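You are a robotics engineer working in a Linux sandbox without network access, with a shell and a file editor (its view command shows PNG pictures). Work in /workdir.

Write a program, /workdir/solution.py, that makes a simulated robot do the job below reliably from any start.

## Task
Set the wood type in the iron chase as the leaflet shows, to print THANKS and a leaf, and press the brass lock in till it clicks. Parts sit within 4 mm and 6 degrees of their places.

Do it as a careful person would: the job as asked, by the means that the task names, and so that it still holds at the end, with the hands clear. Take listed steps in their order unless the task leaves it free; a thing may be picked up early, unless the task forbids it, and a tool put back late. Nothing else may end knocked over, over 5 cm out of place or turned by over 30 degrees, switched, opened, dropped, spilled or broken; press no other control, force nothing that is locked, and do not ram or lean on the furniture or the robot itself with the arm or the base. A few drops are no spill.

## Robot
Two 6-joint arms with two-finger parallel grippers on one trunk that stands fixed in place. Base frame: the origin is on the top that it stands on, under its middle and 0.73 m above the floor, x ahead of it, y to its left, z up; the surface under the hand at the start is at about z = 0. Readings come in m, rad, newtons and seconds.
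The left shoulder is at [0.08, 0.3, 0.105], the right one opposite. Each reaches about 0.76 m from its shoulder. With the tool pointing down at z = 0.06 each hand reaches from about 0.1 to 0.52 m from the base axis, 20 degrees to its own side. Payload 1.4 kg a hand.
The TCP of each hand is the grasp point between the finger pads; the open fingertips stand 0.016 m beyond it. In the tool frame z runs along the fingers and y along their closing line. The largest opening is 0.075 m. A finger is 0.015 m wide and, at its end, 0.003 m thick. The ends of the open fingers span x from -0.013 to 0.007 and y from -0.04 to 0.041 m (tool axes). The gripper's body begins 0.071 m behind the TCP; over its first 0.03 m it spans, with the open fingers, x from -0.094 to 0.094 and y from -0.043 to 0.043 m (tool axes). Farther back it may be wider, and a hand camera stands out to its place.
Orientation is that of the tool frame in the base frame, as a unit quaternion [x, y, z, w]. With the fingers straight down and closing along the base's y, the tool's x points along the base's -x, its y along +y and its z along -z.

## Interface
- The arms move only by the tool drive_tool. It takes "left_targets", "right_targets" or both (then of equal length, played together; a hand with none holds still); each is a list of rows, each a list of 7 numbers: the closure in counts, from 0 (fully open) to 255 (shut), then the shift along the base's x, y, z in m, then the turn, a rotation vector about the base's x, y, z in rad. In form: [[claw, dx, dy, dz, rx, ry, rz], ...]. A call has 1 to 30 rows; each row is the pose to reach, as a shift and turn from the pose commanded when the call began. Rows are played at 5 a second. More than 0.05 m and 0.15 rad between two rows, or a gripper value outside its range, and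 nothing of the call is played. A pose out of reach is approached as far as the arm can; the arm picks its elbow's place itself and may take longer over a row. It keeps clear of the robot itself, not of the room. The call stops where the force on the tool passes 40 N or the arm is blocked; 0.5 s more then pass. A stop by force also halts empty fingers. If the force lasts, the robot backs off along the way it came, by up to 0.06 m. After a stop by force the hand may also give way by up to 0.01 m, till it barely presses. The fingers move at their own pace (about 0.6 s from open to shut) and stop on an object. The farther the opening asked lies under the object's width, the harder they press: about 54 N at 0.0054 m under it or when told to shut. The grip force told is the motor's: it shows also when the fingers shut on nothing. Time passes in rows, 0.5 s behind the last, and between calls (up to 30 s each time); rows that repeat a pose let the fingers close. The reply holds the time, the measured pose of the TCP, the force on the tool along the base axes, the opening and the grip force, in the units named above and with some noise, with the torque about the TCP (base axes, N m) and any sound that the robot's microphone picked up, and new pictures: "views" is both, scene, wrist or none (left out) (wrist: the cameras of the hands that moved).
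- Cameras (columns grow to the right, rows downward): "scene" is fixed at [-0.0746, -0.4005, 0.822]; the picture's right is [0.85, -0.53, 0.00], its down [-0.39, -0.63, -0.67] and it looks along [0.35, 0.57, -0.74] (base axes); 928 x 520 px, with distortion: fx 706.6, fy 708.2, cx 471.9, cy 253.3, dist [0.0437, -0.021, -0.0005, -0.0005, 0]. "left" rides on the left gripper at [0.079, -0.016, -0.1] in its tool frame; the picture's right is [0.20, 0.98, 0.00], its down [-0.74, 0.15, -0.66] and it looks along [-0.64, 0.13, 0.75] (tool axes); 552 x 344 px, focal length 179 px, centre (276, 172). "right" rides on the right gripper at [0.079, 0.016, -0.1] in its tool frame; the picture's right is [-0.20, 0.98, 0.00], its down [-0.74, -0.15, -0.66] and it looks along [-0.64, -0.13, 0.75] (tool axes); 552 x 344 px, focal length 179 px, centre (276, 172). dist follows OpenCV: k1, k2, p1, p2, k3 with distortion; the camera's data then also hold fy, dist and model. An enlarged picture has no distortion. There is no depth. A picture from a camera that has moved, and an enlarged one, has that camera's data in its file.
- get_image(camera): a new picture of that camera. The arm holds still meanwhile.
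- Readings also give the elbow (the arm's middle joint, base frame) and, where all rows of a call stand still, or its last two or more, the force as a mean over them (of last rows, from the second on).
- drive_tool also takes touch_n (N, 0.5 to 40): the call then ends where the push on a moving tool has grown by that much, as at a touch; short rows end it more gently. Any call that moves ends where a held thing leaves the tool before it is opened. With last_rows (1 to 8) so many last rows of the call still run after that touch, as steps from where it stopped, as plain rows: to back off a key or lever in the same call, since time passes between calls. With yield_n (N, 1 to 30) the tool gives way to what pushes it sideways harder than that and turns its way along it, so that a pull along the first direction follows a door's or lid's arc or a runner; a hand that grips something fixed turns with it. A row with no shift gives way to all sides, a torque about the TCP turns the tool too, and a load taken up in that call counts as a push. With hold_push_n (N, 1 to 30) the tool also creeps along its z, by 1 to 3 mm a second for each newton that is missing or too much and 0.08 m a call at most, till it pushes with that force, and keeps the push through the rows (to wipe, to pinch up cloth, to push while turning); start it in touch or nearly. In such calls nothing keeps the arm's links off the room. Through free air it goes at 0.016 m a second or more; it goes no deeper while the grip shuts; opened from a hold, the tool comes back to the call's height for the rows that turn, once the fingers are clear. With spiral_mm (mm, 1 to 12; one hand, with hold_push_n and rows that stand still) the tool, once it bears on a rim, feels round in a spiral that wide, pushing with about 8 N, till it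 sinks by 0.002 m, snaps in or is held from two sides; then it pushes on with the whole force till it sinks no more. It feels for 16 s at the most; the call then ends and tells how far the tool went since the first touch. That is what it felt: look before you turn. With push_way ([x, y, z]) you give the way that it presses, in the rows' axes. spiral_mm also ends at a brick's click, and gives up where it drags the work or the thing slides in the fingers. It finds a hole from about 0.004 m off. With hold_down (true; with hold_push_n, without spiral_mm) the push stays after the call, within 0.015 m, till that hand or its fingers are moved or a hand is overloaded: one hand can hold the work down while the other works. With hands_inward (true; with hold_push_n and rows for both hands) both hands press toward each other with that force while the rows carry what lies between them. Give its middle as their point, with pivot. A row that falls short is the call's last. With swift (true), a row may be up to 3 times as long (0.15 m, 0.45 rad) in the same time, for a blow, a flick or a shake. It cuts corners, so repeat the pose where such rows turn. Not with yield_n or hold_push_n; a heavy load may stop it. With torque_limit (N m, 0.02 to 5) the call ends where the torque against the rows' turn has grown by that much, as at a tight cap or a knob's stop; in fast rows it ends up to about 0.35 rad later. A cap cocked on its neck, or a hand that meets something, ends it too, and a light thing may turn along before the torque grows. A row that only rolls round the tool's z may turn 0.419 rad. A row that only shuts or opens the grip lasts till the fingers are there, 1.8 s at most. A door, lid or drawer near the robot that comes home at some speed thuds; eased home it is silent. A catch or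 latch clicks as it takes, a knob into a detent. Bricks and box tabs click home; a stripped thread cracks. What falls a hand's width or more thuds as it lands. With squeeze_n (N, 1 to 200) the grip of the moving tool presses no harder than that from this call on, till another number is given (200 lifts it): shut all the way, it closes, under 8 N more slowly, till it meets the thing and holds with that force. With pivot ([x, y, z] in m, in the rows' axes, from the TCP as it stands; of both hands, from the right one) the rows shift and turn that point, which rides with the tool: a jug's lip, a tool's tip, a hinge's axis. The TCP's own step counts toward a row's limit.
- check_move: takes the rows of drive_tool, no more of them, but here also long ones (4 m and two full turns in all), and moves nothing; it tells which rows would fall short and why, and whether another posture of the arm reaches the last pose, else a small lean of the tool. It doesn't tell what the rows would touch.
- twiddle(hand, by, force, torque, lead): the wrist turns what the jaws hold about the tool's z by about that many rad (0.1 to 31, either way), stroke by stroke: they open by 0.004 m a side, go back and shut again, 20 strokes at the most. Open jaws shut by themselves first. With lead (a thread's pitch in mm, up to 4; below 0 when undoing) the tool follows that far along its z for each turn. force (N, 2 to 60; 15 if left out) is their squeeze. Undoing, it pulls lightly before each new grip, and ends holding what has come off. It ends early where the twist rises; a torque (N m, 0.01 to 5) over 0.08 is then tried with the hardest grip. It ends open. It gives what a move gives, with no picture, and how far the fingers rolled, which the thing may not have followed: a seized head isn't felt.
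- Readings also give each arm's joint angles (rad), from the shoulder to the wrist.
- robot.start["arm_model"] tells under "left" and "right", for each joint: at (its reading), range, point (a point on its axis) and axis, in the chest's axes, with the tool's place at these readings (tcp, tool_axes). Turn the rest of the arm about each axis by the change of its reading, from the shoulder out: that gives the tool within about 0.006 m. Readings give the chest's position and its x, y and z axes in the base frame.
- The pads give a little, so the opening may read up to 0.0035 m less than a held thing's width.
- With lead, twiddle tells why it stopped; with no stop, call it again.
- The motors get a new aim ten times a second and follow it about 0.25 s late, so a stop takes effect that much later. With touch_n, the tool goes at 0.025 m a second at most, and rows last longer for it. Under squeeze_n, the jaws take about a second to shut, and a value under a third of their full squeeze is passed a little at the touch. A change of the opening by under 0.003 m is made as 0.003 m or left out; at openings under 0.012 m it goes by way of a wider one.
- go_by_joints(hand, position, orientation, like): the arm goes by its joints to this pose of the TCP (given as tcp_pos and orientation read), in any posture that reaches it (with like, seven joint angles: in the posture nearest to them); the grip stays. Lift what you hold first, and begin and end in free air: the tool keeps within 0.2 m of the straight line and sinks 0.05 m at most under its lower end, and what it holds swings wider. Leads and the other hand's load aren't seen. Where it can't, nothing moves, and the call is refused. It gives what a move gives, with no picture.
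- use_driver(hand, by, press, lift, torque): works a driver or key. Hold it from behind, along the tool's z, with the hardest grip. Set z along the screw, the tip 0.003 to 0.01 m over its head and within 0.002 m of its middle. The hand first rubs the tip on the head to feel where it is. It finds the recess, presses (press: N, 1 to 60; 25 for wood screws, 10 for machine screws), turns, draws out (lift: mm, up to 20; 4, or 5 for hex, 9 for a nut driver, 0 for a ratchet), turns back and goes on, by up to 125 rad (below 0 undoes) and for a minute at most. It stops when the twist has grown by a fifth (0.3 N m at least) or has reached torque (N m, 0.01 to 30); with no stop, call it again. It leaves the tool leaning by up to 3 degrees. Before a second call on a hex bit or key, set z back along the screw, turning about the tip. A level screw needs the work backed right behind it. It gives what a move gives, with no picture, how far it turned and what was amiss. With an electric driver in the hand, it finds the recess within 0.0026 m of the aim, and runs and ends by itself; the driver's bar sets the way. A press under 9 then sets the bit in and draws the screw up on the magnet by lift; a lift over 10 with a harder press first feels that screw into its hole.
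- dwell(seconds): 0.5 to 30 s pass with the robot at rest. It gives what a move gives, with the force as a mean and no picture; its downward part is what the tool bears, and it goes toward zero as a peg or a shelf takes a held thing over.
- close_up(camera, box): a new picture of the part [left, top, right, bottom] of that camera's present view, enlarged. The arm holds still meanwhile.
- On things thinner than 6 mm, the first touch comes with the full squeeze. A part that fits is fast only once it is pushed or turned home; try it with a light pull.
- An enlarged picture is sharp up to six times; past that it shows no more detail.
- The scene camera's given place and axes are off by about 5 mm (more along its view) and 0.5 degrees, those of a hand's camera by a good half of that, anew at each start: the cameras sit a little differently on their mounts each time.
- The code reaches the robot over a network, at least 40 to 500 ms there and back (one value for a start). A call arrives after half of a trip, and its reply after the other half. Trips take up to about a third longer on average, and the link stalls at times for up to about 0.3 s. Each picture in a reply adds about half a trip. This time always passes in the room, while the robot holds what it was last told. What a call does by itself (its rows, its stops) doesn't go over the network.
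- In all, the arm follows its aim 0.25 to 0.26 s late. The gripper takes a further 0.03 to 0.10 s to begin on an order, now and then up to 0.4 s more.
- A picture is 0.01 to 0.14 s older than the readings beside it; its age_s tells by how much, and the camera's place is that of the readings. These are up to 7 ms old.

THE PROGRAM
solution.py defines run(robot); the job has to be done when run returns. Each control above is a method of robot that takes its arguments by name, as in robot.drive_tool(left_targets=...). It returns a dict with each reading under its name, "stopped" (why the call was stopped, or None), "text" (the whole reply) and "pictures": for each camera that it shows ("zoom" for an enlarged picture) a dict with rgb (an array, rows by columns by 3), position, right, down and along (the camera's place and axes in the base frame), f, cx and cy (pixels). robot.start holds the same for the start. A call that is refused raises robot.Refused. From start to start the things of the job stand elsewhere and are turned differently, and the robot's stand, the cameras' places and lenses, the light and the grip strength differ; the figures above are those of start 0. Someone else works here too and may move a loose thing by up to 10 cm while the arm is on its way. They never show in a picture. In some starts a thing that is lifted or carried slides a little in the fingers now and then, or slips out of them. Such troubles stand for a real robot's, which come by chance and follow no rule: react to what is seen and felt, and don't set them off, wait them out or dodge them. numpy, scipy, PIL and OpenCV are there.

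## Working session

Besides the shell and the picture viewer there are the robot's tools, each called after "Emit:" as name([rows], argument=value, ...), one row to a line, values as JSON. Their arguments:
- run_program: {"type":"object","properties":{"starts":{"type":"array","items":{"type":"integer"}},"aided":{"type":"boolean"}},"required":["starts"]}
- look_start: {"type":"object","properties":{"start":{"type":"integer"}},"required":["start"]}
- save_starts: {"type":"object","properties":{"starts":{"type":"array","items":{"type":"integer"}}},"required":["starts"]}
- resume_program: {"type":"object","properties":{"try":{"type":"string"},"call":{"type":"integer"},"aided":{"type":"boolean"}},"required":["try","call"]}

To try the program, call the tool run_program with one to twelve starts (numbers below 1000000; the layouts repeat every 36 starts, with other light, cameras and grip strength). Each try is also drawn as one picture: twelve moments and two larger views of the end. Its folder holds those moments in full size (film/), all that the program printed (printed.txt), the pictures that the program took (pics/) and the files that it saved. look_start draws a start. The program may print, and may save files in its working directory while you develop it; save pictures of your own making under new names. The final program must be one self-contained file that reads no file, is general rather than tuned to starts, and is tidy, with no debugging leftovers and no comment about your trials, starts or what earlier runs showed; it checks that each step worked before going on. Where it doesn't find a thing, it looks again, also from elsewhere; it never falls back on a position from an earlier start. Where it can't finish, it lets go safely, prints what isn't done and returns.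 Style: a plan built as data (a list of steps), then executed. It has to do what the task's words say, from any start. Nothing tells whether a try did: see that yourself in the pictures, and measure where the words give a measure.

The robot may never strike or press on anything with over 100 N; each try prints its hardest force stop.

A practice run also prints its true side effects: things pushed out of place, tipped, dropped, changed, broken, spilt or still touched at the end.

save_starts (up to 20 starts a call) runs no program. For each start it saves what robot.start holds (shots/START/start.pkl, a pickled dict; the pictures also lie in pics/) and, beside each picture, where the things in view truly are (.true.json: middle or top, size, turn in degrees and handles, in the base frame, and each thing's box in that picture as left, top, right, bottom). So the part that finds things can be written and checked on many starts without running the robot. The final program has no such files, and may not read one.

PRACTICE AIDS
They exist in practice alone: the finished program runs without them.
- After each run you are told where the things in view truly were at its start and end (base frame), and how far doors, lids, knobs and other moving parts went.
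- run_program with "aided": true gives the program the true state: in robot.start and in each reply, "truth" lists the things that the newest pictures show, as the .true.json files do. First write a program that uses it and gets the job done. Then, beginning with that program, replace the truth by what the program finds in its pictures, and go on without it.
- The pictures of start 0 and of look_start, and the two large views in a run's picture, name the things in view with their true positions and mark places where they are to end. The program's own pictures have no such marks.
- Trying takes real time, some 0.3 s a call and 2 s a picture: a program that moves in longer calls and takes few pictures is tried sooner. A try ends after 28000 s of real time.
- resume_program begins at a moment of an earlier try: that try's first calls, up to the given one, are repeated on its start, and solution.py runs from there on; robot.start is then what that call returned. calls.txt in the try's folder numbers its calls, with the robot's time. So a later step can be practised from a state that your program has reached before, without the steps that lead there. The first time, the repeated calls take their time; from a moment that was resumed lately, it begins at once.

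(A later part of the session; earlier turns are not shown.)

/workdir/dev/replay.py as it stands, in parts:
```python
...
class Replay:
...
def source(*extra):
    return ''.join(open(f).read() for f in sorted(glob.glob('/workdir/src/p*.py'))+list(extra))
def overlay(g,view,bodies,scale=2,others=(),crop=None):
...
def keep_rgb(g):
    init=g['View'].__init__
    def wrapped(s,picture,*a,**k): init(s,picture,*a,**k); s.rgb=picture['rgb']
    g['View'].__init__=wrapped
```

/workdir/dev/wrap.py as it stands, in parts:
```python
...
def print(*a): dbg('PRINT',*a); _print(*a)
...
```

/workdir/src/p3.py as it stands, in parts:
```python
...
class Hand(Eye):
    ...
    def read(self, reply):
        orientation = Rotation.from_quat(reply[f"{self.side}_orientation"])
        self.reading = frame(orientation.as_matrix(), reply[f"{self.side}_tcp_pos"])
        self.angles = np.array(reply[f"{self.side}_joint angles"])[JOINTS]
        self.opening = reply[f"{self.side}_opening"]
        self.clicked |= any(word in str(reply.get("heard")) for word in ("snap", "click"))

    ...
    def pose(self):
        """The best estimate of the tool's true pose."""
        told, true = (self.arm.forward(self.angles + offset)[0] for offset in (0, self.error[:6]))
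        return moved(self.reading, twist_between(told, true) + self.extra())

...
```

View /workdir/m.png

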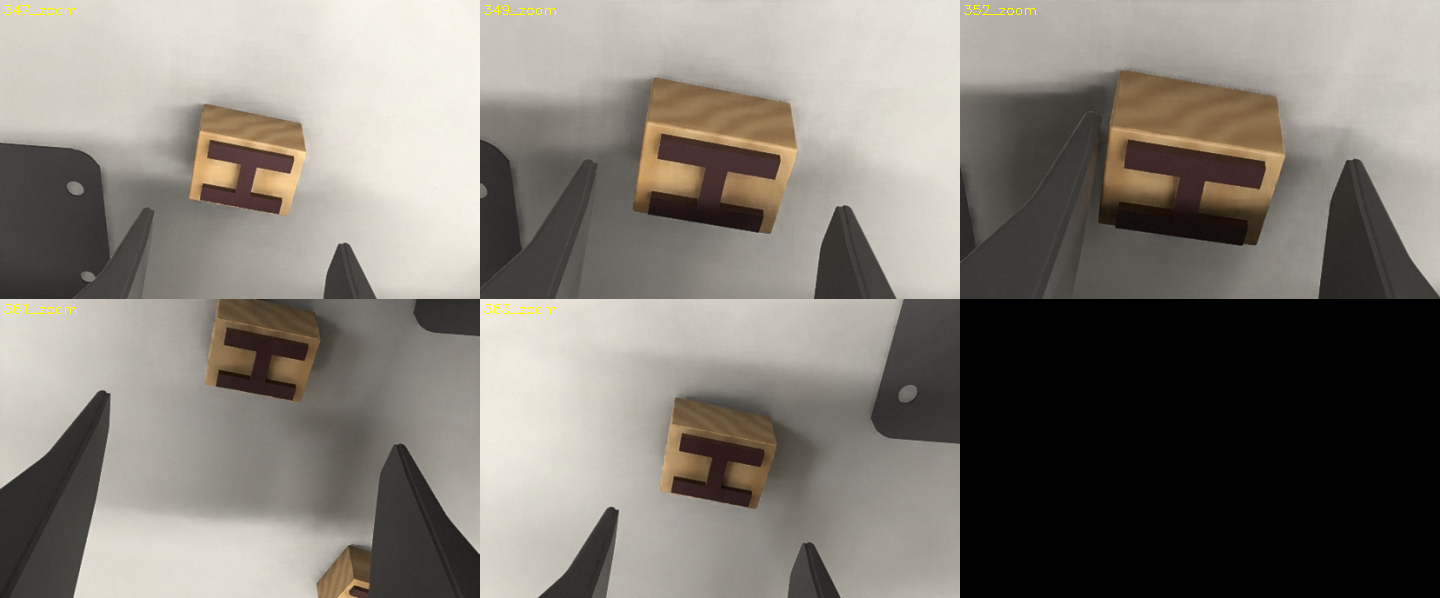

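Emit:
run_program(starts=[37,40,43,46,47,51,54,55,81,88,89,85], aided=true)

```text
start 37: the program ran to its end; ended at 455 s after 410 calls; force stops 0; side effects: none; picture: runs/026_start37/film.png
truly, at the start (base frame, m): leaf block middle [0.298, 0.357, 0.012], turned 142.0 degrees; letter s block middle [0.096, -0.049, 0.012], turned 43.0 degrees; letter k block middle [0.392, 0.09, 0.012], turned -158.0 degrees; letter n block middle [0.387, -0.054, 0.012], turned 128.0 degrees; letter a block middle [0.18, 0.123, 0.012], turned -36.0 degrees; letter h block middle [0.073, 0.141, 0.012], turned 10.0 degrees; letter t block middle [0.236, -0.052, 0.012], turned -97.0 degrees; brass lock middle [0.379, 0.201, 0.011], turned -173.0 degrees; leaf pane middle [0.43, -0.307, 0.01], turned 35.0 degrees; leaf pane middle [0.429, -0.228, 0.01], turned 134.0 degrees; leaf pane middle [0.315, -0.307, 0.01], turned -165.0 degrees; leaf pane middle [0.295, -0.235, 0.01], turned 91.0 degrees; iron chase middle [0.29, 0.11, 0.012], turned -90.0 degrees; thanks type leaflet middle [0.534, 0.096, 0.133], turned -94.0 degrees; large silicone mat middle [0.31, -0.49, 0.001], turned -90.0 degrees; leaf frame middle [0.31, -0.492, 0.006], turned -90.0 degrees
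truly, at the end (base frame, m): leaf block middle [0.29, 0.19, 0.024], turned -90.0 degrees; letter s block middle [0.291, 0.165, 0.024], turned -90.0 degrees; letter k block middle [0.29, 0.144, 0.024], turned -90.0 degrees; letter n block middle [0.291, 0.121, 0.024], turned 90.0 degrees; letter a block middle [0.29, 0.096, 0.024], turned -90.0 degrees; letter h block middle [0.29, 0.072, 0.024], turned -90.0 degrees; letter t block middle [0.29, 0.05, 0.024], turned -90.0 degrees; brass lock middle [0.29, 0.026, 0.023], turned 90.0 degrees; leaf pane middle [0.315, -0.307, 0.01], turned -165.0 degrees; leaf pane middle [0.2, -0.329, 0.01], turned 74.0 degrees; leaf pane middle [0.295, -0.235, 0.01], turned 91.0 degrees; leaf pane middle [0.187, -0.241, 0.01], turned 89.0 degrees; leaf pane middle [0.43, -0.307, 0.01], turned 35.0 degrees; leaf pane middle [0.429, -0.228, 0.01], turned 134.0 degrees; iron chase middle [0.29, 0.11, 0.012], turned -90.0 degrees; large silicone mat middle [0.31, -0.49, 0.001], turned -90.0 degrees
The type is set and the lock has clicked home.

start 40: the program ran to its end; ended at 517 s after 446 calls; force stops 0; side effects: none; picture: runs/026_start40/film.png
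truly, at the start (base frame, m): leaf block middle [0.37, 0.155, 0.012], turned 60.0 degrees; letter s block middle [0.256, -0.051, 0.012], turned 51.0 degrees; letter k block middle [0.304, 0.257, 0.012], turned -97.0 degrees; letter n block middle [0.3, -0.133, 0.012], turned -47.0 degrees; letter a block middle [0.067, -0.105, 0.012], turned 31.0 degrees; letter h block middle [0.381, 0.216, 0.012], turned -144.0 degrees; letter t block middle [0.191, 0.064, 0.012], turned 61.0 degrees; brass lock middle [0.281, 0.37, 0.011], turned 123.0 degrees; leaf pane middle [0.43, -0.307, 0.01], turned 35.0 degrees; leaf pane middle [0.429, -0.228, 0.01], turned 134.0 degrees; leaf pane middle [0.315, -0.307, 0.01], turned -165.0 degrees; leaf pane middle [0.295, -0.235, 0.01], turned 91.0 degrees; leaf pane middle [0.2, -0.329, 0.01], turned 74.0 degrees; iron chase middle [0.29, 0.11, 0.012], turned -90.0 degrees; thanks type leaflet middle [0.528, 0.095, 0.133], turned -90.0 degrees; large silicone mat middle [0.31, -0.49, 0.001], turned -90.0 degrees
truly, at the end (base frame, m): leaf block middle [0.291, 0.19, 0.024], turned -90.0 degrees; letter s block middle [0.29, 0.165, 0.024], turned -90.0 degrees; letter k block middle [0.291, 0.144, 0.024], turned -90.0 degrees; letter n block middle [0.29, 0.121, 0.024], turned -90.0 degrees; letter a block middle [0.291, 0.096, 0.024], turned -90.0 degrees; letter h block middle [0.291, 0.072, 0.024], turned 90.0 degrees; letter t block middle [0.29, 0.05, 0.024], turned -90.0 degrees; brass lock middle [0.29, 0.026, 0.023], turned 90.0 degrees; leaf pane middle [0.315, -0.307, 0.01], turned -165.0 degrees; leaf pane middle [0.2, -0.329, 0.01], turned 74.0 degrees; leaf pane middle [0.295, -0.235, 0.01], turned 91.0 degrees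; leaf pane middle [0.187, -0.241, 0.01], turned 89.0 degrees; leaf pane middle [0.43, -0.307, 0.01], turned 35.0 degrees; iron chase middle [0.29, 0.11, 0.012], turned -90.0 degrees; leaf pane middle [0.429, -0.228, 0.01], turned 134.0 degrees; large silicone mat middle [0.31, -0.49, 0.001], turned -90.0 degrees
The type is set and the lock has clicked home.

start 43: the program ran to its end; ended at 579 s after 496 calls; force stops 0; side effects: none; picture: runs/026_start43/film.png
truly, at the start (base frame, m): leaf block middle [0.39, 0.329, 0.012], turned -100.0 degrees; letter s block middle [0.276, 0.115, 0.012], turned 178.0 degrees; letter k block middle [0.191, 0.115, 0.012], turned 142.0 degrees; letter n block middle [0.511, -0.101, 0.012], turned -110.0 degrees; letter a block middle [0.218, -0.063, 0.012], turned 130.0 degrees; letter h block middle [0.264, 0.261, 0.012], turned 78.0 degrees; letter t block middle [0.235, 0.343, 0.012], turned 93.0 degrees; brass lock middle [0.183, -0.206, 0.011], turned -75.0 degrees; leaf pane middle [0.365, -0.307, 0.01], turned -165.0 degrees; leaf pane middle [0.48, -0.307, 0.01], turned 35.0 degrees; leaf pane middle [0.345, -0.235, 0.01], turned 91.0 degrees; leaf pane middle [0.479, -0.228, 0.01], turned 134.0 degrees; thanks type leaflet middle [0.543, 0.17, 0.133], turned -88.0 degrees; leaf pane middle [0.25, -0.329, 0.01], turned 74.0 degrees; leaf pane middle [0.237, -0.241, 0.01], turned 89.0 degrees; iron chase middle [0.34, 0.11, 0.012], turned -90.0 degrees
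truly, at the end (base frame, m): leaf block middle [0.34, 0.19, 0.024], turned -90.0 degrees; letter s block middle [0.341, 0.165, 0.024], turned 90.0 degrees; letter k block middle [0.341, 0.144, 0.024], turned -90.0 degrees; letter n block middle [0.341, 0.121, 0.024], turned 90.0 degrees; letter a block middle [0.34, 0.096, 0.024], turned -90.0 degrees; letter h block middle [0.34, 0.072, 0.024], turned 90.0 degrees; letter t block middle [0.34, 0.05, 0.024], turned -91.0 degrees; brass lock middle [0.34, 0.026, 0.023], turned -90.0 degrees; leaf pane middle [0.25, -0.329, 0.01], turned 74.0 degrees; leaf pane middle [0.237, -0.241, 0.01], turned 89.0 degrees; leaf pane middle [0.365, -0.307, 0.01], turned -165.0 degrees; leaf pane middle [0.345, -0.235, 0.01], turned 91.0 degrees; iron chase middle [0.34, 0.11, 0.012], turned -90.0 degrees; large silicone mat middle [0.36, -0.49, 0.001], turned -90.0 degrees; leaf frame middle [0.36, -0.492, 0.006], turned -90.0 degrees; leaf pane middle [0.48, -0.307, 0.01], turned 35.0 degrees
K: the K is no longer at (0.187, 0.116, 0.000); trying again
N: there is less room around the N than it seemed; trying again
The type is set and the lock has clicked home.

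start 46: the program ran to its end; ended at 1947 s after 1541 calls; force stops 0; side effects: none; picture: runs/026_start46/film.png
truly, at the start (base frame, m): leaf block middle [0.061, 0.65, 0.012], turned 7.0 degrees; letter s block middle [0.367, 0.486, 0.012], turned 115.0 degrees; letter k block middle [0.218, 0.451, 0.012], turned -155.0 degrees; letter n block middle [0.311, 0.35, 0.012], turned 19.0 degrees; letter a block middle [0.326, 0.229, 0.012], turned -111.0 degrees; letter h block middle [0.366, 0.635, 0.012], turned -44.0 degrees; brass lock middle [0.128, 0.251, 0.011], turned -158.0 degrees; leaf pane middle [0.43, -0.264, 0.01], turned -93.0 degrees; leaf pane middle [0.295, -0.276, 0.01], turned 38.0 degrees; leaf pane middle [0.429, 0.172, 0.01], turned 134.0 degrees; leaf pane middle [0.295, 0.165, 0.01], turned 91.0 degrees; thanks type leaflet middle [0.539, 0.491, 0.133], turned -79.0 degrees; leaf pane middle [0.194, -0.258, 0.01], turned -94.0 degrees; leaf pane middle [0.43, 0.093, 0.01], turned 35.0 degrees; leaf pane middle [0.315, 0.093, 0.01], turned -165.0 degrees; leaf frame middle [0.31, -0.092, 0.006], turned -90.0 degrees
truly, at the end (base frame, m): letter s block middle [0.367, 0.486, 0.012], turned 115.0 degrees; letter k block middle [0.218, 0.451, 0.012], turned -155.0 degrees; letter n block middle [0.311, 0.35, 0.012], turned 19.0 degrees; letter a block middle [0.326, 0.229, 0.012], turned -111.0 degrees; letter h block middle [0.366, 0.635, 0.012], turned -44.0 degrees; letter t block middle [0.169, 0.622, 0.012], turned 142.0 degrees; brass lock middle [0.128, 0.251, 0.011], turned -158.0 degrees; leaf pane middle [0.194, -0.258, 0.01], turned -94.0 degrees; leaf pane middle [0.295, -0.276, 0.01],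 turned 38.0 degrees; leaf pane middle [0.295, 0.165, 0.01], turned 91.0 degrees; leaf pane middle [0.187, 0.159, 0.01], turned 89.0 degrees; leaf frame middle [0.31, -0.092, 0.006], turned -90.0 degrees; large silicone mat middle [0.31, -0.09, 0.001], turned -90.0 degrees; leaf pane middle [0.429, 0.172, 0.01], turned 134.0 degrees; leaf pane middle [0.315, 0.093, 0.01], turned -165.0 degrees; leaf pane middle [0.43, -0.264, 0.01], turned -93.0 degrees
set: the leaf could not be found; trying again
set: the leaf could not be found; trying again
Stopped: the leaf could not be found. Not done: set leaf, set S, set K, set N, set A, set H, set T, proofread, set lock, press lock, inspect.

start 47: the program ran to its end; ended at 626 s after 500 calls; force stops 0; side effects: none; picture: runs/026_start47/film.png
truly, at the start (base frame, m): leaf block middle [0.391, 0.012, 0.012], turned 34.0 degrees; letter s block middle [0.219, -0.099, 0.012], turned 36.0 degrees; letter k block middle [0.163, 0.184, 0.012], turned -49.0 degrees; letter n block middle [0.201, 0.044, 0.012], turned -129.0 degrees; letter a block middle [0.32, -0.135, 0.012], turned -9.0 degrees; letter h block middle [0.166, 0.245, 0.012], turned -34.0 degrees; letter t block middle [0.223, 0.364, 0.012], turned 166.0 degrees; brass lock middle [0.348, 0.289, 0.011], turned -138.0 degrees; leaf pane middle [0.43, -0.307, 0.01], turned 35.0 degrees; leaf pane middle [0.429, -0.228, 0.01], turned 134.0 degrees; leaf pane middle [0.315, -0.307, 0.01], turned -165.0 degrees; leaf pane middle [0.295, -0.235, 0.01], turned 91.0 degrees; thanks type leaflet middle [0.551, 0.159, 0.133], turned -91.0 degrees; leaf pane middle [0.2, -0.329, 0.01], turned 74.0 degrees; iron chase middle [0.29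, 0.11, 0.012], turned -90.0 degrees; large silicone mat middle [0.31, -0.49, 0.001], turned -90.0 degrees
truly, at the end (base frame, m): leaf block middle [0.291, 0.19, 0.024], turned -90.0 degrees; letter s block middle [0.291, 0.165, 0.024], turned -90.0 degrees; letter k block middle [0.29, 0.144, 0.024], turned -90.0 degrees; letter n block middle [0.291, 0.121, 0.024], turned 90.0 degrees; letter a block middle [0.291, 0.096, 0.024], turned -90.0 degrees; letter h block middle [0.291, 0.072, 0.024], turned 90.0 degrees; letter t block middle [0.29, 0.05, 0.024], turned -90.0 degrees; brass lock middle [0.29, 0.026, 0.023], turned 90.0 degrees; leaf pane middle [0.2, -0.329, 0.01], turned 74.0 degrees; leaf pane middle [0.315, -0.307, 0.01], turned -165.0 degrees; leaf pane middle [0.187, -0.241, 0.01], turned 89.0 degrees; leaf pane middle [0.295, -0.235, 0.01], turned 91.0 degrees; leaf pane middle [0.43, -0.307, 0.01], turned 35.0 degrees; iron chase middle [0.29, 0.11, 0.012], turned -90.0 degrees; large silicone mat middle [0.31, -0.49, 0.001], turned -90.0 degrees; leaf frame middle [0.31, -0.492, 0.006], turned -90.0 degrees
S: the S is no longer at (0.230, -0.095, 0.000); trying again
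The type is set and the lock has clicked home.

start 51: the program ran to its end; ended at 503 s after 409 calls; force stops 0; side effects: none; picture: runs/026_start51/film.png
truly, at the start (base frame, m): leaf block middle [0.221, 0.117, 0.012], turned -103.0 degrees; letter s block middle [0.304, 0.004, 0.012], turned 41.0 degrees; letter k block middle [0.239, 0.266, 0.012], turned 145.0 degrees; letter n block middle [0.176, -0.001, 0.012], turned -145.0 degrees; letter a block middle [0.233, -0.071, 0.012], turned -143.0 degrees; letter h block middle [0.351, 0.31, 0.012], turned 123.0 degrees; letter t block middle [0.114, 0.151, 0.012], turned 32.0 degrees; brass lock middle [0.13, 0.079, 0.011], turned 95.0 degrees; leaf pane middle [0.365, -0.257, 0.01], turned -165.0 degrees; leaf pane middle [0.48, -0.257, 0.01], turned 35.0 degrees; leaf pane middle [0.345, -0.185, 0.01], turned 91.0 degrees; leaf pane middle [0.479, -0.178, 0.01], turned 134.0 degrees; iron chase middle [0.34, 0.16, 0.012], turned -90.0 degrees; leaf pane middle [0.25, -0.279, 0.01], turned 74.0 degrees; large silicone mat middle [0.36, -0.44, 0.001], turned -90.0 degrees; leaf frame middle [0.36, -0.442, 0.006], turned -90.0 degrees
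truly, at the end (base frame, m): leaf block middle [0.34, 0.24, 0.024], turned -90.0 degrees; letter s block middle [0.341, 0.215, 0.024], turned -90.0 degrees; letter k block middle [0.34, 0.194, 0.024], turned -90.0 degrees; letter n block middle [0.341, 0.171, 0.024], turned 90.0 degrees; letter a block middle [0.341, 0.147, 0.024], turned -90.0 degrees; letter h block middle [0.341, 0.122, 0.024], turned 90.0 degrees; letter t block middle [0.34, 0.1, 0.024], turned -90.0 degrees; brass lock middle [0.34, 0.076, 0.023], turned 89.0 degrees; leaf pane middle [0.25, -0.279, 0.01], turned 74.0 degrees; leaf pane middle [0.237, -0.191, 0.01], turned 89.0 degrees; leaf pane middle [0.365, -0.257, 0.01], turned -165.0 degrees; leaf pane middle [0.345, -0.185, 0.01], turned 91.0 degrees; iron chase middle [0.34, 0.16, 0.012], turned -90.0 degrees; leaf frame middle [0.36, -0.442, 0.006], turned -90.0 degrees; large silicone mat middle [0.36, -0.44, 0.001], turned -90.0 degrees; leaf pane middle [0.48, -0.257, 0.01], turned 35.0 degrees
The type is set and the lock has clicked home.

start 54: the program ran to its end; ended at 534 s after 413 calls; force stops 0; side effects: none; picture: runs/026_start54/film.png
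truly, at the start (base frame, m): leaf block middle [0.233, 0.348, 0.012], turned 112.0 degrees; letter s block middle [0.162, -0.073, 0.012], turned 89.0 degrees; letter k block middle [0.354, 0.308, 0.012], turned -158.0 degrees; letter n block middle [0.313, -0.01, 0.012], turned 50.0 degrees; letter a block middle [0.22, 0.076, 0.012], turned 106.0 degrees; letter h block middle [0.291, 0.401, 0.012], turned -62.0 degrees; letter t block middle [0.289, 0.319, 0.012], turned 12.0 degrees; brass lock middle [0.386, -0.048, 0.011], turned 54.0 degrees; leaf pane middle [0.365, -0.257, 0.01], turned -165.0 degrees; leaf pane middle [0.48, -0.257, 0.01], turned 35.0 degrees; leaf pane middle [0.345, -0.185, 0.01], turned 91.0 degrees; iron chase middle [0.34, 0.16, 0.012], turned -90.0 degrees; leaf pane middle [0.479, -0.178, 0.01], turned 134.0 degrees; thanks type leaflet middle [0.567, 0.213, 0.133], turned -93.0 degrees; leaf pane middle [0.25, -0.279, 0.01], turned 74.0 degrees; large silicone mat middle [0.36, -0.44, 0.001], turned -90.0 degrees
truly, at the end (base frame, m): leaf block middle [0.34, 0.24, 0.024], turned -90.0 degrees; letter s block middle [0.341, 0.215, 0.024], turned 90.0 degrees; letter k block middle [0.341, 0.194, 0.024], turned -90.0 degrees; letter n block middle [0.34, 0.171, 0.024], turned -90.0 degrees; letter a block middle [0.34, 0.146, 0.024], turned -90.0 degrees; letter h block middle [0.34, 0.122, 0.024], turned -90.0 degrees; letter t block middle [0.341, 0.1, 0.024], turned -90.0 degrees; brass lock middle [0.34, 0.076, 0.023], turned 90.0 degrees; leaf pane middle [0.25, -0.279, 0.01], turned 74.0 degrees; leaf pane middle [0.237, -0.191, 0.01], turned 89.0 degrees; leaf pane middle [0.365, -0.257, 0.01], turned -165.0 degrees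; leaf pane middle [0.345, -0.185, 0.01], turned 91.0 degrees; iron chase middle [0.34, 0.16, 0.012], turned -90.0 degrees; large silicone mat middle [0.36, -0.44, 0.001], turned -90.0 degrees; leaf frame middle [0.36, -0.442, 0.006], turned -90.0 degrees; leaf pane middle [0.48, -0.257, 0.01], turned 35.0 degrees
T: the T is no longer at (0.285, 0.314, 0.000); trying again
The type is set and the lock has clicked home.

start 55: the program ran to its end; ended at 744 s after 505 calls; force stops 0; side effects: none; picture: runs/026_start55/film.png
truly, at the start (base frame, m): leaf block middle [0.509, 0.322, 0.012], turned 64.0 degrees; letter s block middle [0.327, -0.042, 0.012], turned -135.0 degrees; letter k block middle [0.26, 0.079, 0.012], turned 8.0 degrees; letter n block middle [0.223, -0.162, 0.012], turned 144.0 degrees; letter a block middle [0.143, 0.062, 0.012], turned -23.0 degrees; letter h block middle [0.394, 0.271, 0.012], turned -146.0 degrees; letter t block middle [0.244, 0.27, 0.012], turned 126.0 degrees; brass lock middle [0.383, -0.121, 0.011], turned -152.0 degrees; leaf pane middle [0.365, -0.307, 0.01], turned -165.0 degrees; leaf pane middle [0.48, -0.307, 0.01], turned 35.0 degrees; leaf pane middle [0.345, -0.235, 0.01], turned 91.0 degrees; leaf pane middle [0.479, -0.228, 0.01], turned 134.0 degrees; leaf pane middle [0.25, -0.329, 0.01], turned 74.0 degrees; iron chase middle [0.34, 0.11, 0.012], turned -90.0 degrees; large silicone mat middle [0.36, -0.49, 0.001], turned -90.0 degrees; leaf frame middle [0.36, -0.492, 0.006], turned -90.0 degrees
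truly, at the end (base frame, m): leaf block middle [0.341, 0.19, 0.024], turned -90.0 degrees; letter s block middle [0.341, 0.165, 0.024], turned 90.0 degrees; letter k block middle [0.34, 0.144, 0.024], turned -90.0 degrees; letter n block middle [0.341, 0.121, 0.024], turned 90.0 degrees; letter a block middle [0.34, 0.096, 0.024], turned -90.0 degrees; letter h block middle [0.34, 0.072, 0.024], turned 90.0 degrees; letter t block middle [0.341, 0.05, 0.024], turned -90.0 degrees; brass lock middle [0.34, 0.026, 0.023], turned -90.0 degrees; leaf pane middle [0.25, -0.329, 0.01], turned 74.0 degrees; leaf pane middle [0.237, -0.241, 0.01], turned 89.0 degrees; leaf pane middle [0.365, -0.307, 0.01], turned -165.0 degrees; leaf pane middle [0.345, -0.235, 0.01], turned 91.0 degrees; iron chase middle [0.34, 0.11, 0.012], turned -90.0 degrees; large silicone mat middle [0.36, -0.49, 0.001], turned -90.0 degrees; leaf frame middle [0.36, -0.492, 0.006], turned -90.0 degrees; leaf pane middle [0.48, -0.307, 0.01], turned 35.0 degrees
The type is set and the lock has clicked home.

start 81: the program ran to its end; ended at 506 s after 439 calls; force stops 0; side effects: none; picture: runs/026_start81/film.png
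truly, at the start (base frame, m): leaf block middle [0.161, 0.247, 0.012], turned 142.0 degrees; letter s block middle [0.415, 0.151, 0.012], turned -21.0 degrees; letter k block middle [0.419, 0.097, 0.012], turned 101.0 degrees; letter n block middle [0.191, 0.113, 0.012], turned 58.0 degrees; letter a block middle [0.222, 0.05, 0.012], turned 126.0 degrees; letter h block middle [0.166, 0.305, 0.012], turned 145.0 degrees; letter t block middle [0.275, 0.4, 0.012], turned 61.0 degrees; brass lock middle [0.383, 0.309, 0.011], turned -164.0 degrees; leaf pane middle [0.365, -0.257, 0.01], turned -165.0 degrees; leaf pane middle [0.48, -0.257, 0.01], turned 35.0 degrees; leaf pane middle [0.345, -0.185, 0.01], turned 91.0 degrees; iron chase middle [0.34, 0.16, 0.012], turned -90.0 degrees; leaf pane middle [0.479, -0.178, 0.01], turned 134.0 degrees; large silicone mat middle [0.36, -0.44, 0.001], turned -90.0 degrees; leaf frame middle [0.36, -0.442, 0.006], turned -90.0 degrees; leaf pane middle [0.237, -0.191, 0.01], turned 89.0 degrees
truly, at the end (base frame, m): leaf block middle [0.34, 0.24, 0.024], turned -90.0 degrees; letter s block middle [0.341, 0.215, 0.024], turned -90.0 degrees; letter k block middle [0.34, 0.194, 0.024], turned -90.0 degrees; letter n block middle [0.341, 0.171, 0.024], turned 90.0 degrees; letter a block middle [0.34, 0.146, 0.024], turned -90.0 degrees; letter h block middle [0.34, 0.122, 0.024], turned -90.0 degrees; letter t block middle [0.341, 0.1, 0.024], turned -90.0 degrees; brass lock middle [0.34, 0.076, 0.023], turned 90.0 degrees; leaf pane middle [0.25, -0.279, 0.01], turned 74.0 degrees; leaf pane middle [0.237, -0.191, 0.01], turned 89.0 degrees; leaf pane middle [0.365, -0.257, 0.01], turned -165.0 degrees; leaf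 pane middle [0.345, -0.185, 0.01], turned 91.0 degrees; iron chase middle [0.34, 0.16, 0.012], turned -90.0 degrees; leaf frame middle [0.36, -0.442, 0.006], turned -90.0 degrees; large silicone mat middle [0.36, -0.44, 0.001], turned -90.0 degrees; leaf pane middle [0.48, -0.257, 0.01], turned 35.0 degrees
The type is set and the lock has clicked home.

start 88: the program ran to its end; ended at 556 s after 506 calls; force stops 0; side effects: none; picture: runs/026_start88/film.png
truly, at the start (base frame, m): leaf block middle [0.226, 0.326, 0.012], turned 162.0 degrees; letter s block middle [0.311, -0.164, 0.012], turned -163.0 degrees; letter k block middle [0.389, 0.38, 0.012], turned 40.0 degrees; letter n block middle [0.205, 0.073, 0.012], turned 27.0 degrees; letter a block middle [0.126, -0.069, 0.012], turned 164.0 degrees; letter h block middle [0.101, 0.151, 0.012], turned 173.0 degrees; letter t block middle [0.221, 0.205, 0.012], turned 70.0 degrees; brass lock middle [0.261, -0.101, 0.011], turned -154.0 degrees; leaf pane middle [0.365, -0.307, 0.01], turned -165.0 degrees; leaf pane middle [0.48, -0.307, 0.01], turned 35.0 degrees; leaf pane middle [0.345, -0.235, 0.01], turned 91.0 degrees; leaf pane middle [0.479, -0.228, 0.01], turned 134.0 degrees; thanks type leaflet middle [0.535, 0.126, 0.133], turned -85.0 degrees; iron chase middle [0.34, 0.11, 0.012], turned -90.0 degrees; large silicone mat middle [0.36, -0.49, 0.001], turned -90.0 degrees; leaf frame middle [0.36, -0.492, 0.006], turned -90.0 degrees
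truly, at the end (base frame, m): leaf block middle [0.34, 0.19, 0.024], turned -90.0 degrees; letter s block middle [0.341, 0.165, 0.024], turned -90.0 degrees; letter k block middle [0.341, 0.144, 0.024], turned -90.0 degrees; letter n block middle [0.34, 0.121, 0.024], turned -90.0 degrees; letter a block middle [0.341, 0.096, 0.024], turned -90.0 degrees; letter h block middle [0.34, 0.072, 0.024], turned 90.0 degrees; letter t block middle [0.34, 0.05, 0.024], turned -90.0 degrees; brass lock middle [0.34, 0.026, 0.023], turned 90.0 degrees; leaf pane middle [0.25, -0.329, 0.01], turned 74.0 degrees; leaf pane middle [0.237, -0.241, 0.01], turned 89.0 degrees; leaf pane middle [0.345, -0.235, 0.01], turned 91.0 degrees; leaf pane middle [0.365, -0.307, 0.01], turned -165.0 degrees; iron chase middle [0.34, 0.11, 0.012], turned -90.0 degrees; large silicone mat middle [0.36, -0.49, 0.001], turned -90.0 degrees; leaf frame middle [0.36, -0.492, 0.006], turned -90.0 degrees; leaf pane middle [0.48, -0.307, 0.01], turned 35.0 degrees
leaf: the leaf lies otherwise than it seemed; trying again
H: the fingers did not get down beside the H; trying again
lock: the left arm stopped in row 4 (left hand): the held thing left the tool; the commanded pose is now the measured one; trying again
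The type is set and the lock has clicked home.

start 89: the program ran to its end; ended at 814 s after 611 calls; force stops 0; side effects: none; picture: runs/026_start89/film.png
truly, at the start (base frame, m): leaf block middle [0.401, 0.269, 0.012], turned -90.0 degrees; letter s block middle [0.294, -0.132, 0.012], turned -37.0 degrees; letter k block middle [0.27, 0.162, 0.012], turned 152.0 degrees; letter n block middle [0.167, -0.121, 0.012], turned -156.0 degrees; letter a block middle [0.397, -0.088, 0.012], turned 175.0 degrees; letter h block middle [0.193, -0.037, 0.012], turned -95.0 degrees; letter t block middle [0.415, 0.014, 0.012], turned 118.0 degrees; brass lock middle [0.176, 0.326, 0.011], turned 36.0 degrees; leaf pane middle [0.365, -0.307, 0.01], turned -165.0 degrees; leaf pane middle [0.48, -0.307, 0.01], turned 35.0 degrees; leaf pane middle [0.345, -0.235, 0.01], turned 91.0 degrees; leaf pane middle [0.479, -0.228, 0.01], turned 134.0 degrees; leaf pane middle [0.25, -0.329, 0.01], turned 74.0 degrees; leaf pane middle [0.237, -0.241, 0.01], turned 89.0 degrees; iron chase middle [0.34, 0.11, 0.012], turned -90.0 degrees; thanks type leaflet middle [0.581, 0.154, 0.133], turned -96.0 degrees
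truly, at the end (base frame, m): leaf block middle [0.341, 0.19, 0.024], turned -90.0 degrees; letter s block middle [0.341, 0.165, 0.024], turned 90.0 degrees; letter k block middle [0.34, 0.144, 0.024], turned -90.0 degrees; letter n block middle [0.341, 0.121, 0.024], turned 90.0 degrees; letter a block middle [0.341, 0.096, 0.024], turned -90.0 degrees; letter h block middle [0.34, 0.072, 0.024], turned -90.0 degrees; letter t block middle [0.34, 0.05, 0.024], turned -91.0 degrees; brass lock middle [0.34, 0.026, 0.023], turned 89.0 degrees; leaf pane middle [0.25, -0.329, 0.01], turned 74.0 degrees; leaf pane middle [0.237, -0.241, 0.01], turned 89.0 degrees; leaf pane middle [0.365, -0.307, 0.01], turned -165.0 degrees; leaf pane middle [0.345, -0.235, 0.01], turned 91.0 degrees; iron chase middle [0.34, 0.11, 0.012], turned -90.0 degrees; leaf pane middle [0.48, -0.307, 0.01], turned 35.0 degrees; large silicone mat middle [0.36, -0.49, 0.001], turned -90.0 degrees; leaf frame middle [0.36, -0.492, 0.006], turned -90.0 degrees
leaf: the leaf is no longer at (0.399, 0.267, 0.000); trying again
S: there is less room around the S than it seemed; trying again
lock: the lock lies otherwise than it seemed; trying again
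lock: the left arm stopped in row 11 (left hand): the held thing left the tool; the commanded pose is now the measured one; trying again
lock: the lock lies otherwise than it seemed; trying again
lock: the left hand has no clear way to (0.238, 0.250, 0.050); trying again
lock: the left hand has no clear way to (0.238, 0.250, 0.050); trying again
lock: the lock lies otherwise than it seemed; trying again
The type is set and the lock has clicked home.

start 85: the program ran to its end; ended at 488 s after 402 calls; force stops 0; side effects: none; picture: runs/026_start85/film.png
truly, at the start (base frame, m): leaf block middle [0.218, 0.193, 0.012], turned -178.0 degrees; letter s block middle [0.161, 0.246, 0.012], turned 90.0 degrees; letter k block middle [0.2, 0.349, 0.012], turned 134.0 degrees; letter n block middle [0.292, 0.095, 0.012], turned -142.0 degrees; letter a block middle [0.256, 0.295, 0.012], turned 150.0 degrees; letter h block middle [0.424, 0.515, 0.012], turned -122.0 degrees; letter t block middle [0.199, 0.45, 0.012], turned -53.0 degrees; brass lock middle [0.393, 0.094, 0.011], turned 167.0 degrees; iron chase middle [0.34, 0.26, 0.012], turned -90.0 degrees; leaf frame middle [0.36, -0.342, 0.006], turned -90.0 degrees; large silicone mat middle [0.36, -0.34, 0.001], turned -90.0 degrees; leaf pane middle [0.365, -0.157, 0.01], turned -165.0 degrees; thanks type leaflet middle [0.595, 0.28, 0.133], turned -80.0 degrees; leaf pane middle [0.48, -0.157, 0.01], turned 35.0 degrees; leaf pane middle [0.345, -0.085, 0.01], turned 91.0 degrees; leaf pane middle [0.345, -0.526, 0.01], turned 38.0 degrees
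truly, at the end (base frame, m): leaf block middle [0.34, 0.34, 0.024], turned -90.0 degrees; letter s block middle [0.341, 0.315, 0.024], turned 90.0 degrees; letter k block middle [0.341, 0.294, 0.024], turned -90.0 degrees; letter n block middle [0.34, 0.271, 0.024], turned 90.0 degrees; letter a block middle [0.34, 0.247, 0.024], turned -90.0 degrees; letter h block middle [0.341, 0.222, 0.024], turned 90.0 degrees; letter t block middle [0.341, 0.2, 0.024], turned -90.0 degrees; brass lock middle [0.34, 0.176, 0.023], turned 90.0 degrees; iron chase middle [0.34, 0.26, 0.012], turned -90.0 degrees; leaf frame middle [0.36, -0.342, 0.006], turned -90.0 degrees; large silicone mat middle [0.36, -0.34, 0.001], turned -90.0 degrees; leaf pane middle [0.25, -0.179, 0.01], turned 74.0 degrees; leaf pane middle [0.365, -0.157, 0.01], turned -165.0 degrees; leaf pane middle [0.237, -0.091, 0.01], turned 89.0 degrees; leaf pane middle [0.244, -0.508, 0.01], turned -94.0 degrees; leaf pane middle [0.345, -0.526, 0.01], turned 38.0 degrees
A: the A is no longer at (0.251, 0.304, 0.000); trying again
The type is set and the lock has clicked home.
```

```bash
cd /workdir && head -50 runs/026_start46/dbg.txt | cut -c1-220; grep -c . runs/026_start46/dbg.txt
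```

```text
[5] study scene  reg False chase None leaflet None walls [] []
[9] study left (245,-0,102 120d t176) reg True chase (24,-679,0 -101d t0) leaflet None walls [-871] [0.14]
[10] study scene  reg False chase (24,-679,0 -101d t0) leaflet None walls [-871] [0.14]
[15] study left (339,224,110 -95d t180) reg True chase (24,-679,0 -101d t0) leaflet None walls [-871] [0.14]
[16] study scene  reg False chase (24,-679,0 -101d t0) leaflet None walls [-871] [0.14]
[21] study left (173,-114,109 6d t180) reg True chase (24,-679,0 -101d t0) leaflet None walls [-871] [0.14]
[22] study scene  reg False chase (24,-679,0 -101d t0) leaflet None walls [-871] [0.14]
[27] study left (311,445,111 -101d t180) reg True chase (24,-679,0 -101d t0) leaflet None walls [-871] [0.14]
[28] study scene  reg False chase (24,-679,0 -101d t0) leaflet None walls [-871] [0.14]
[33] study right (350,-302,109 -180d t180) reg False chase (24,-679,0 -101d t0) leaflet None walls [-871] [0.14]
[34] study scene  reg False chase (24,-679,0 -101d t0) leaflet None walls [-871] [0.14]
[38] study right (205,-552,108 70d t180) reg False chase (24,-679,0 -101d t0) leaflet None walls [-871] [0.14]
[39] study scene  reg False chase (24,-679,0 -101d t0) leaflet None walls [-871] [0.14]
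[43] study right (372,-120,112 160d t179) reg False chase (24,-679,0 -101d t0) leaflet None walls [-871] [0.14]
[44] study scene  reg False chase (24,-679,0 -101d t0) leaflet None walls [-871] [0.14]
[48] study right (169,117,111 -5d t179) reg False chase (24,-679,0 -101d t0) leaflet None walls [-871] [0.14]
[49] study scene  reg False chase (24,-679,0 -101d t0) leaflet None walls [-871] [0.14]
[53] study right (364,-602,111 -125d t180) reg False chase (24,-679,0 -101d t0) leaflet None walls [-871] [0.14]
[54] study scene  reg False chase (24,-679,0 -101d t0) leaflet None walls [-871] [0.14]
[60] study left (151,646,109 -55d t180) reg True chase (24,-679,0 -101d t0) leaflet None walls [-871] [0.14]
[61] study scene  reg False chase (24,-679,0 -101d t0) leaflet None walls [-871] [0.14]
[65] study left (372,121,109 -110d t179) reg True chase (24,-679,0 -101d t0) leaflet None walls [-871] [0.14]
[66] study scene  reg False chase (24,-679,0 -101d t0) leaflet None walls [-871] [0.14]
[70] study left (364,602,114 125d t179) reg True chase (24,-679,0 -101d t0) leaflet (424,485,0 12d t0) walls [-871] [0.14, 0.21]
[76] study right (40,-693,113 153d t176) reg True chase (24,-679,0 -101d t0) leaflet (424,485,0 12d t0) walls [-871] [0.14, 0.21]
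[77] register right ch:0.55/350 err [-0.7  0.2 -1.2  3.2 -3.2 13.6] [ 55.5 -43.3] cal 0.55 [-3.8 -0.5  1.8]
[78] study right (40,-693,113 153d t176) reg True chase (24,-679,0 -101d t0) leaflet (424,485,0 12d t0) walls [-871] [0.14, 0.21]
[79]   id right {K0.42 N0.39} -> None at [ 512.0 -546.0] TRUE leaf frame [310 -92   6] -90d t0
[80]   id right {lock0.42 K0.40} -> None at [ 332.0 -518.0] TRUE leaf frame [310 -92   6] -90d t0
[81]   id right {lock0.38 T0.37} lock:0.00/0 -> None at [ 306.0 -592.0] TRUE leaf frame [310 -92   6] -90d t0
[82]   id right {K0.36 N0.35} -> None at [ 256.0 -740.0] TRUE leaf frame [310 -92   6] -90d t0
[83]   id right {K0.36 T0.35} lock:0.15/23 -> None at [ 120.0 -484.0] TRUE leaf frame [310 -92   6] -90d t0
[84]   id right {K0.31 lock0.30} -> None at [ 202.0 -622.0] TRUE leaf frame [310 -92   6] -90d t0
[85]   id right {K0.23 S0.21} -> None at [ 420.0 -560.0] TRUE leaf frame [310 -92   6] -90d t0
[86]   id right {lock0.57 T0.25} -> None at [  22.0 -610.0] TRUE leaf frame [310 -92   6] -90d t0
[87]   id right {K0.36 N0.36} -> None at [ 238.0 -502.0] TRUE leaf frame [310 -92   6] -90d t0
[88]   id right {lock0.43 T0.30} lock:0.00/0 -> None at [ 174.0 -712.0] TRUE leaf frame [310 -92   6] -90d t0
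[89] study scene  reg False chase (24,-679,0 -101d t0) leaflet (424,485,0 12d t0) walls [-871] [0.14, 0.21]
[92] study right (134,-580,109 56d t180) reg True chase (24,-679,0 -101d t0) leaflet (424,485,0 12d t0) walls [-871] [0.14, 0.21]
[93]   id right {lock0.74 T0.49} -> None at [ -10.0 -382.0] TRUE leaf pane [ 194 -258   10] -94d t0
[94]   id right {lock0.36 K0.23} lock:0.00/0 -> None at [ 272.0 -626.0] TRUE leaf pane [ 194 -258   10] -94d t0
[95]   id right {lock0.63 T0.45} -> None at [  76.0 -468.0] TRUE leaf pane [ 194 -258   10] -94d t0
[96]   id right {lock0.67 T0.38} -> None at [  46.0 -612.0] TRUE leaf pane [ 194 -258   10] -94d t0
[97]   id right {lock0.72 T0.43} -> None at [  30.0 -464.0] TRUE leaf pane [ 194 -258   10] -94d t0
[98]   id right {lock0.64 T0.36} -> None at [  58.0 -548.0] TRUE leaf pane [ 194 -258   10] -94d t0
[99]   id right {lock0.61 T0.34} -> None at [  64.0 -514.0] TRUE leaf pane [ 194 -258   10] -94d t0
[100] study scene  reg False chase (24,-679,0 -101d t0) leaflet (424,485,0 12d t0) walls [-871] [0.14, 0.21]
[104] study right (265,-503,111 -125d t180) reg True chase (24,-679,0 -101d t0) leaflet (424,485,0 12d t0) walls [-871] [0.14, 0.21]
[105]   id right {lock0.50 T0.39} lock:0.00/0 -> None at [ 532.0 -538.0] TRUE leaf frame [310 -92   6] -90d t0
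[106]   id right {lock0.42 T0.33} lock:0.00/0 -> None at [ 570.0 -712.0] TRUE leaf frame [310 -92   6] -90d t0
1210
```

View /workdir/runs/026_start46/film.png

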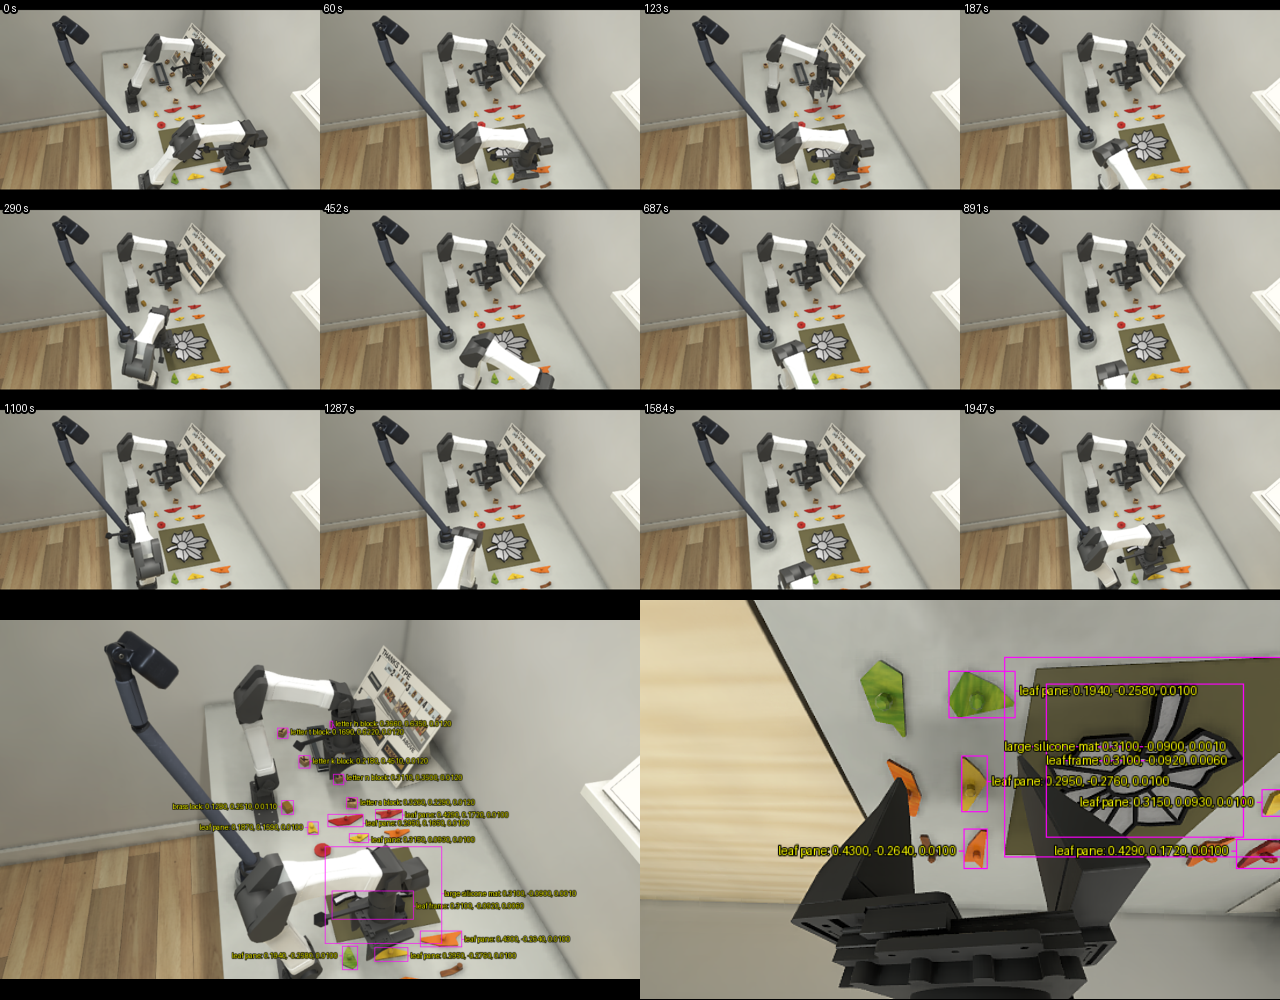

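```bash
cd /workdir && cat > dev/t23.py <<'E'
import sys; exec(open('/workdir/dev/replay.py').read())
R=Replay('/workdir/runs/026_start46',stop=10)
g={'OFFLINE':True}; exec(source(),g); keep_rgb(g)
fc=g['find_chase']; ims=[]
def find(view,tilt):
    r=fc(view,tilt)
    print(R.i, r and (r.support,r.count,r.pose[:3,3]))
    ims.append(overlay(g,view,[(g['CHASE'],r.pose)] if r else [],scale=1)); return r
g['find_chase']=find
try: g['run'](R)
except End: pass
print([i.shape for i in ims])
cv2.imwrite('m.png',np.hstack([cv2.resize(i,(int(i.shape[1]*520/i.shape[0]),520)) for i in ims[:2]]))
E
python3 dev/t23.py
```

```text
5 None
9 (np.float64(0.7162162162162162), 159, array([ 0.01765085, -0.69589422,  0.06141625]))
10 None
[(518, 928, 3), (344, 552, 3), (518, 928, 3)]
```

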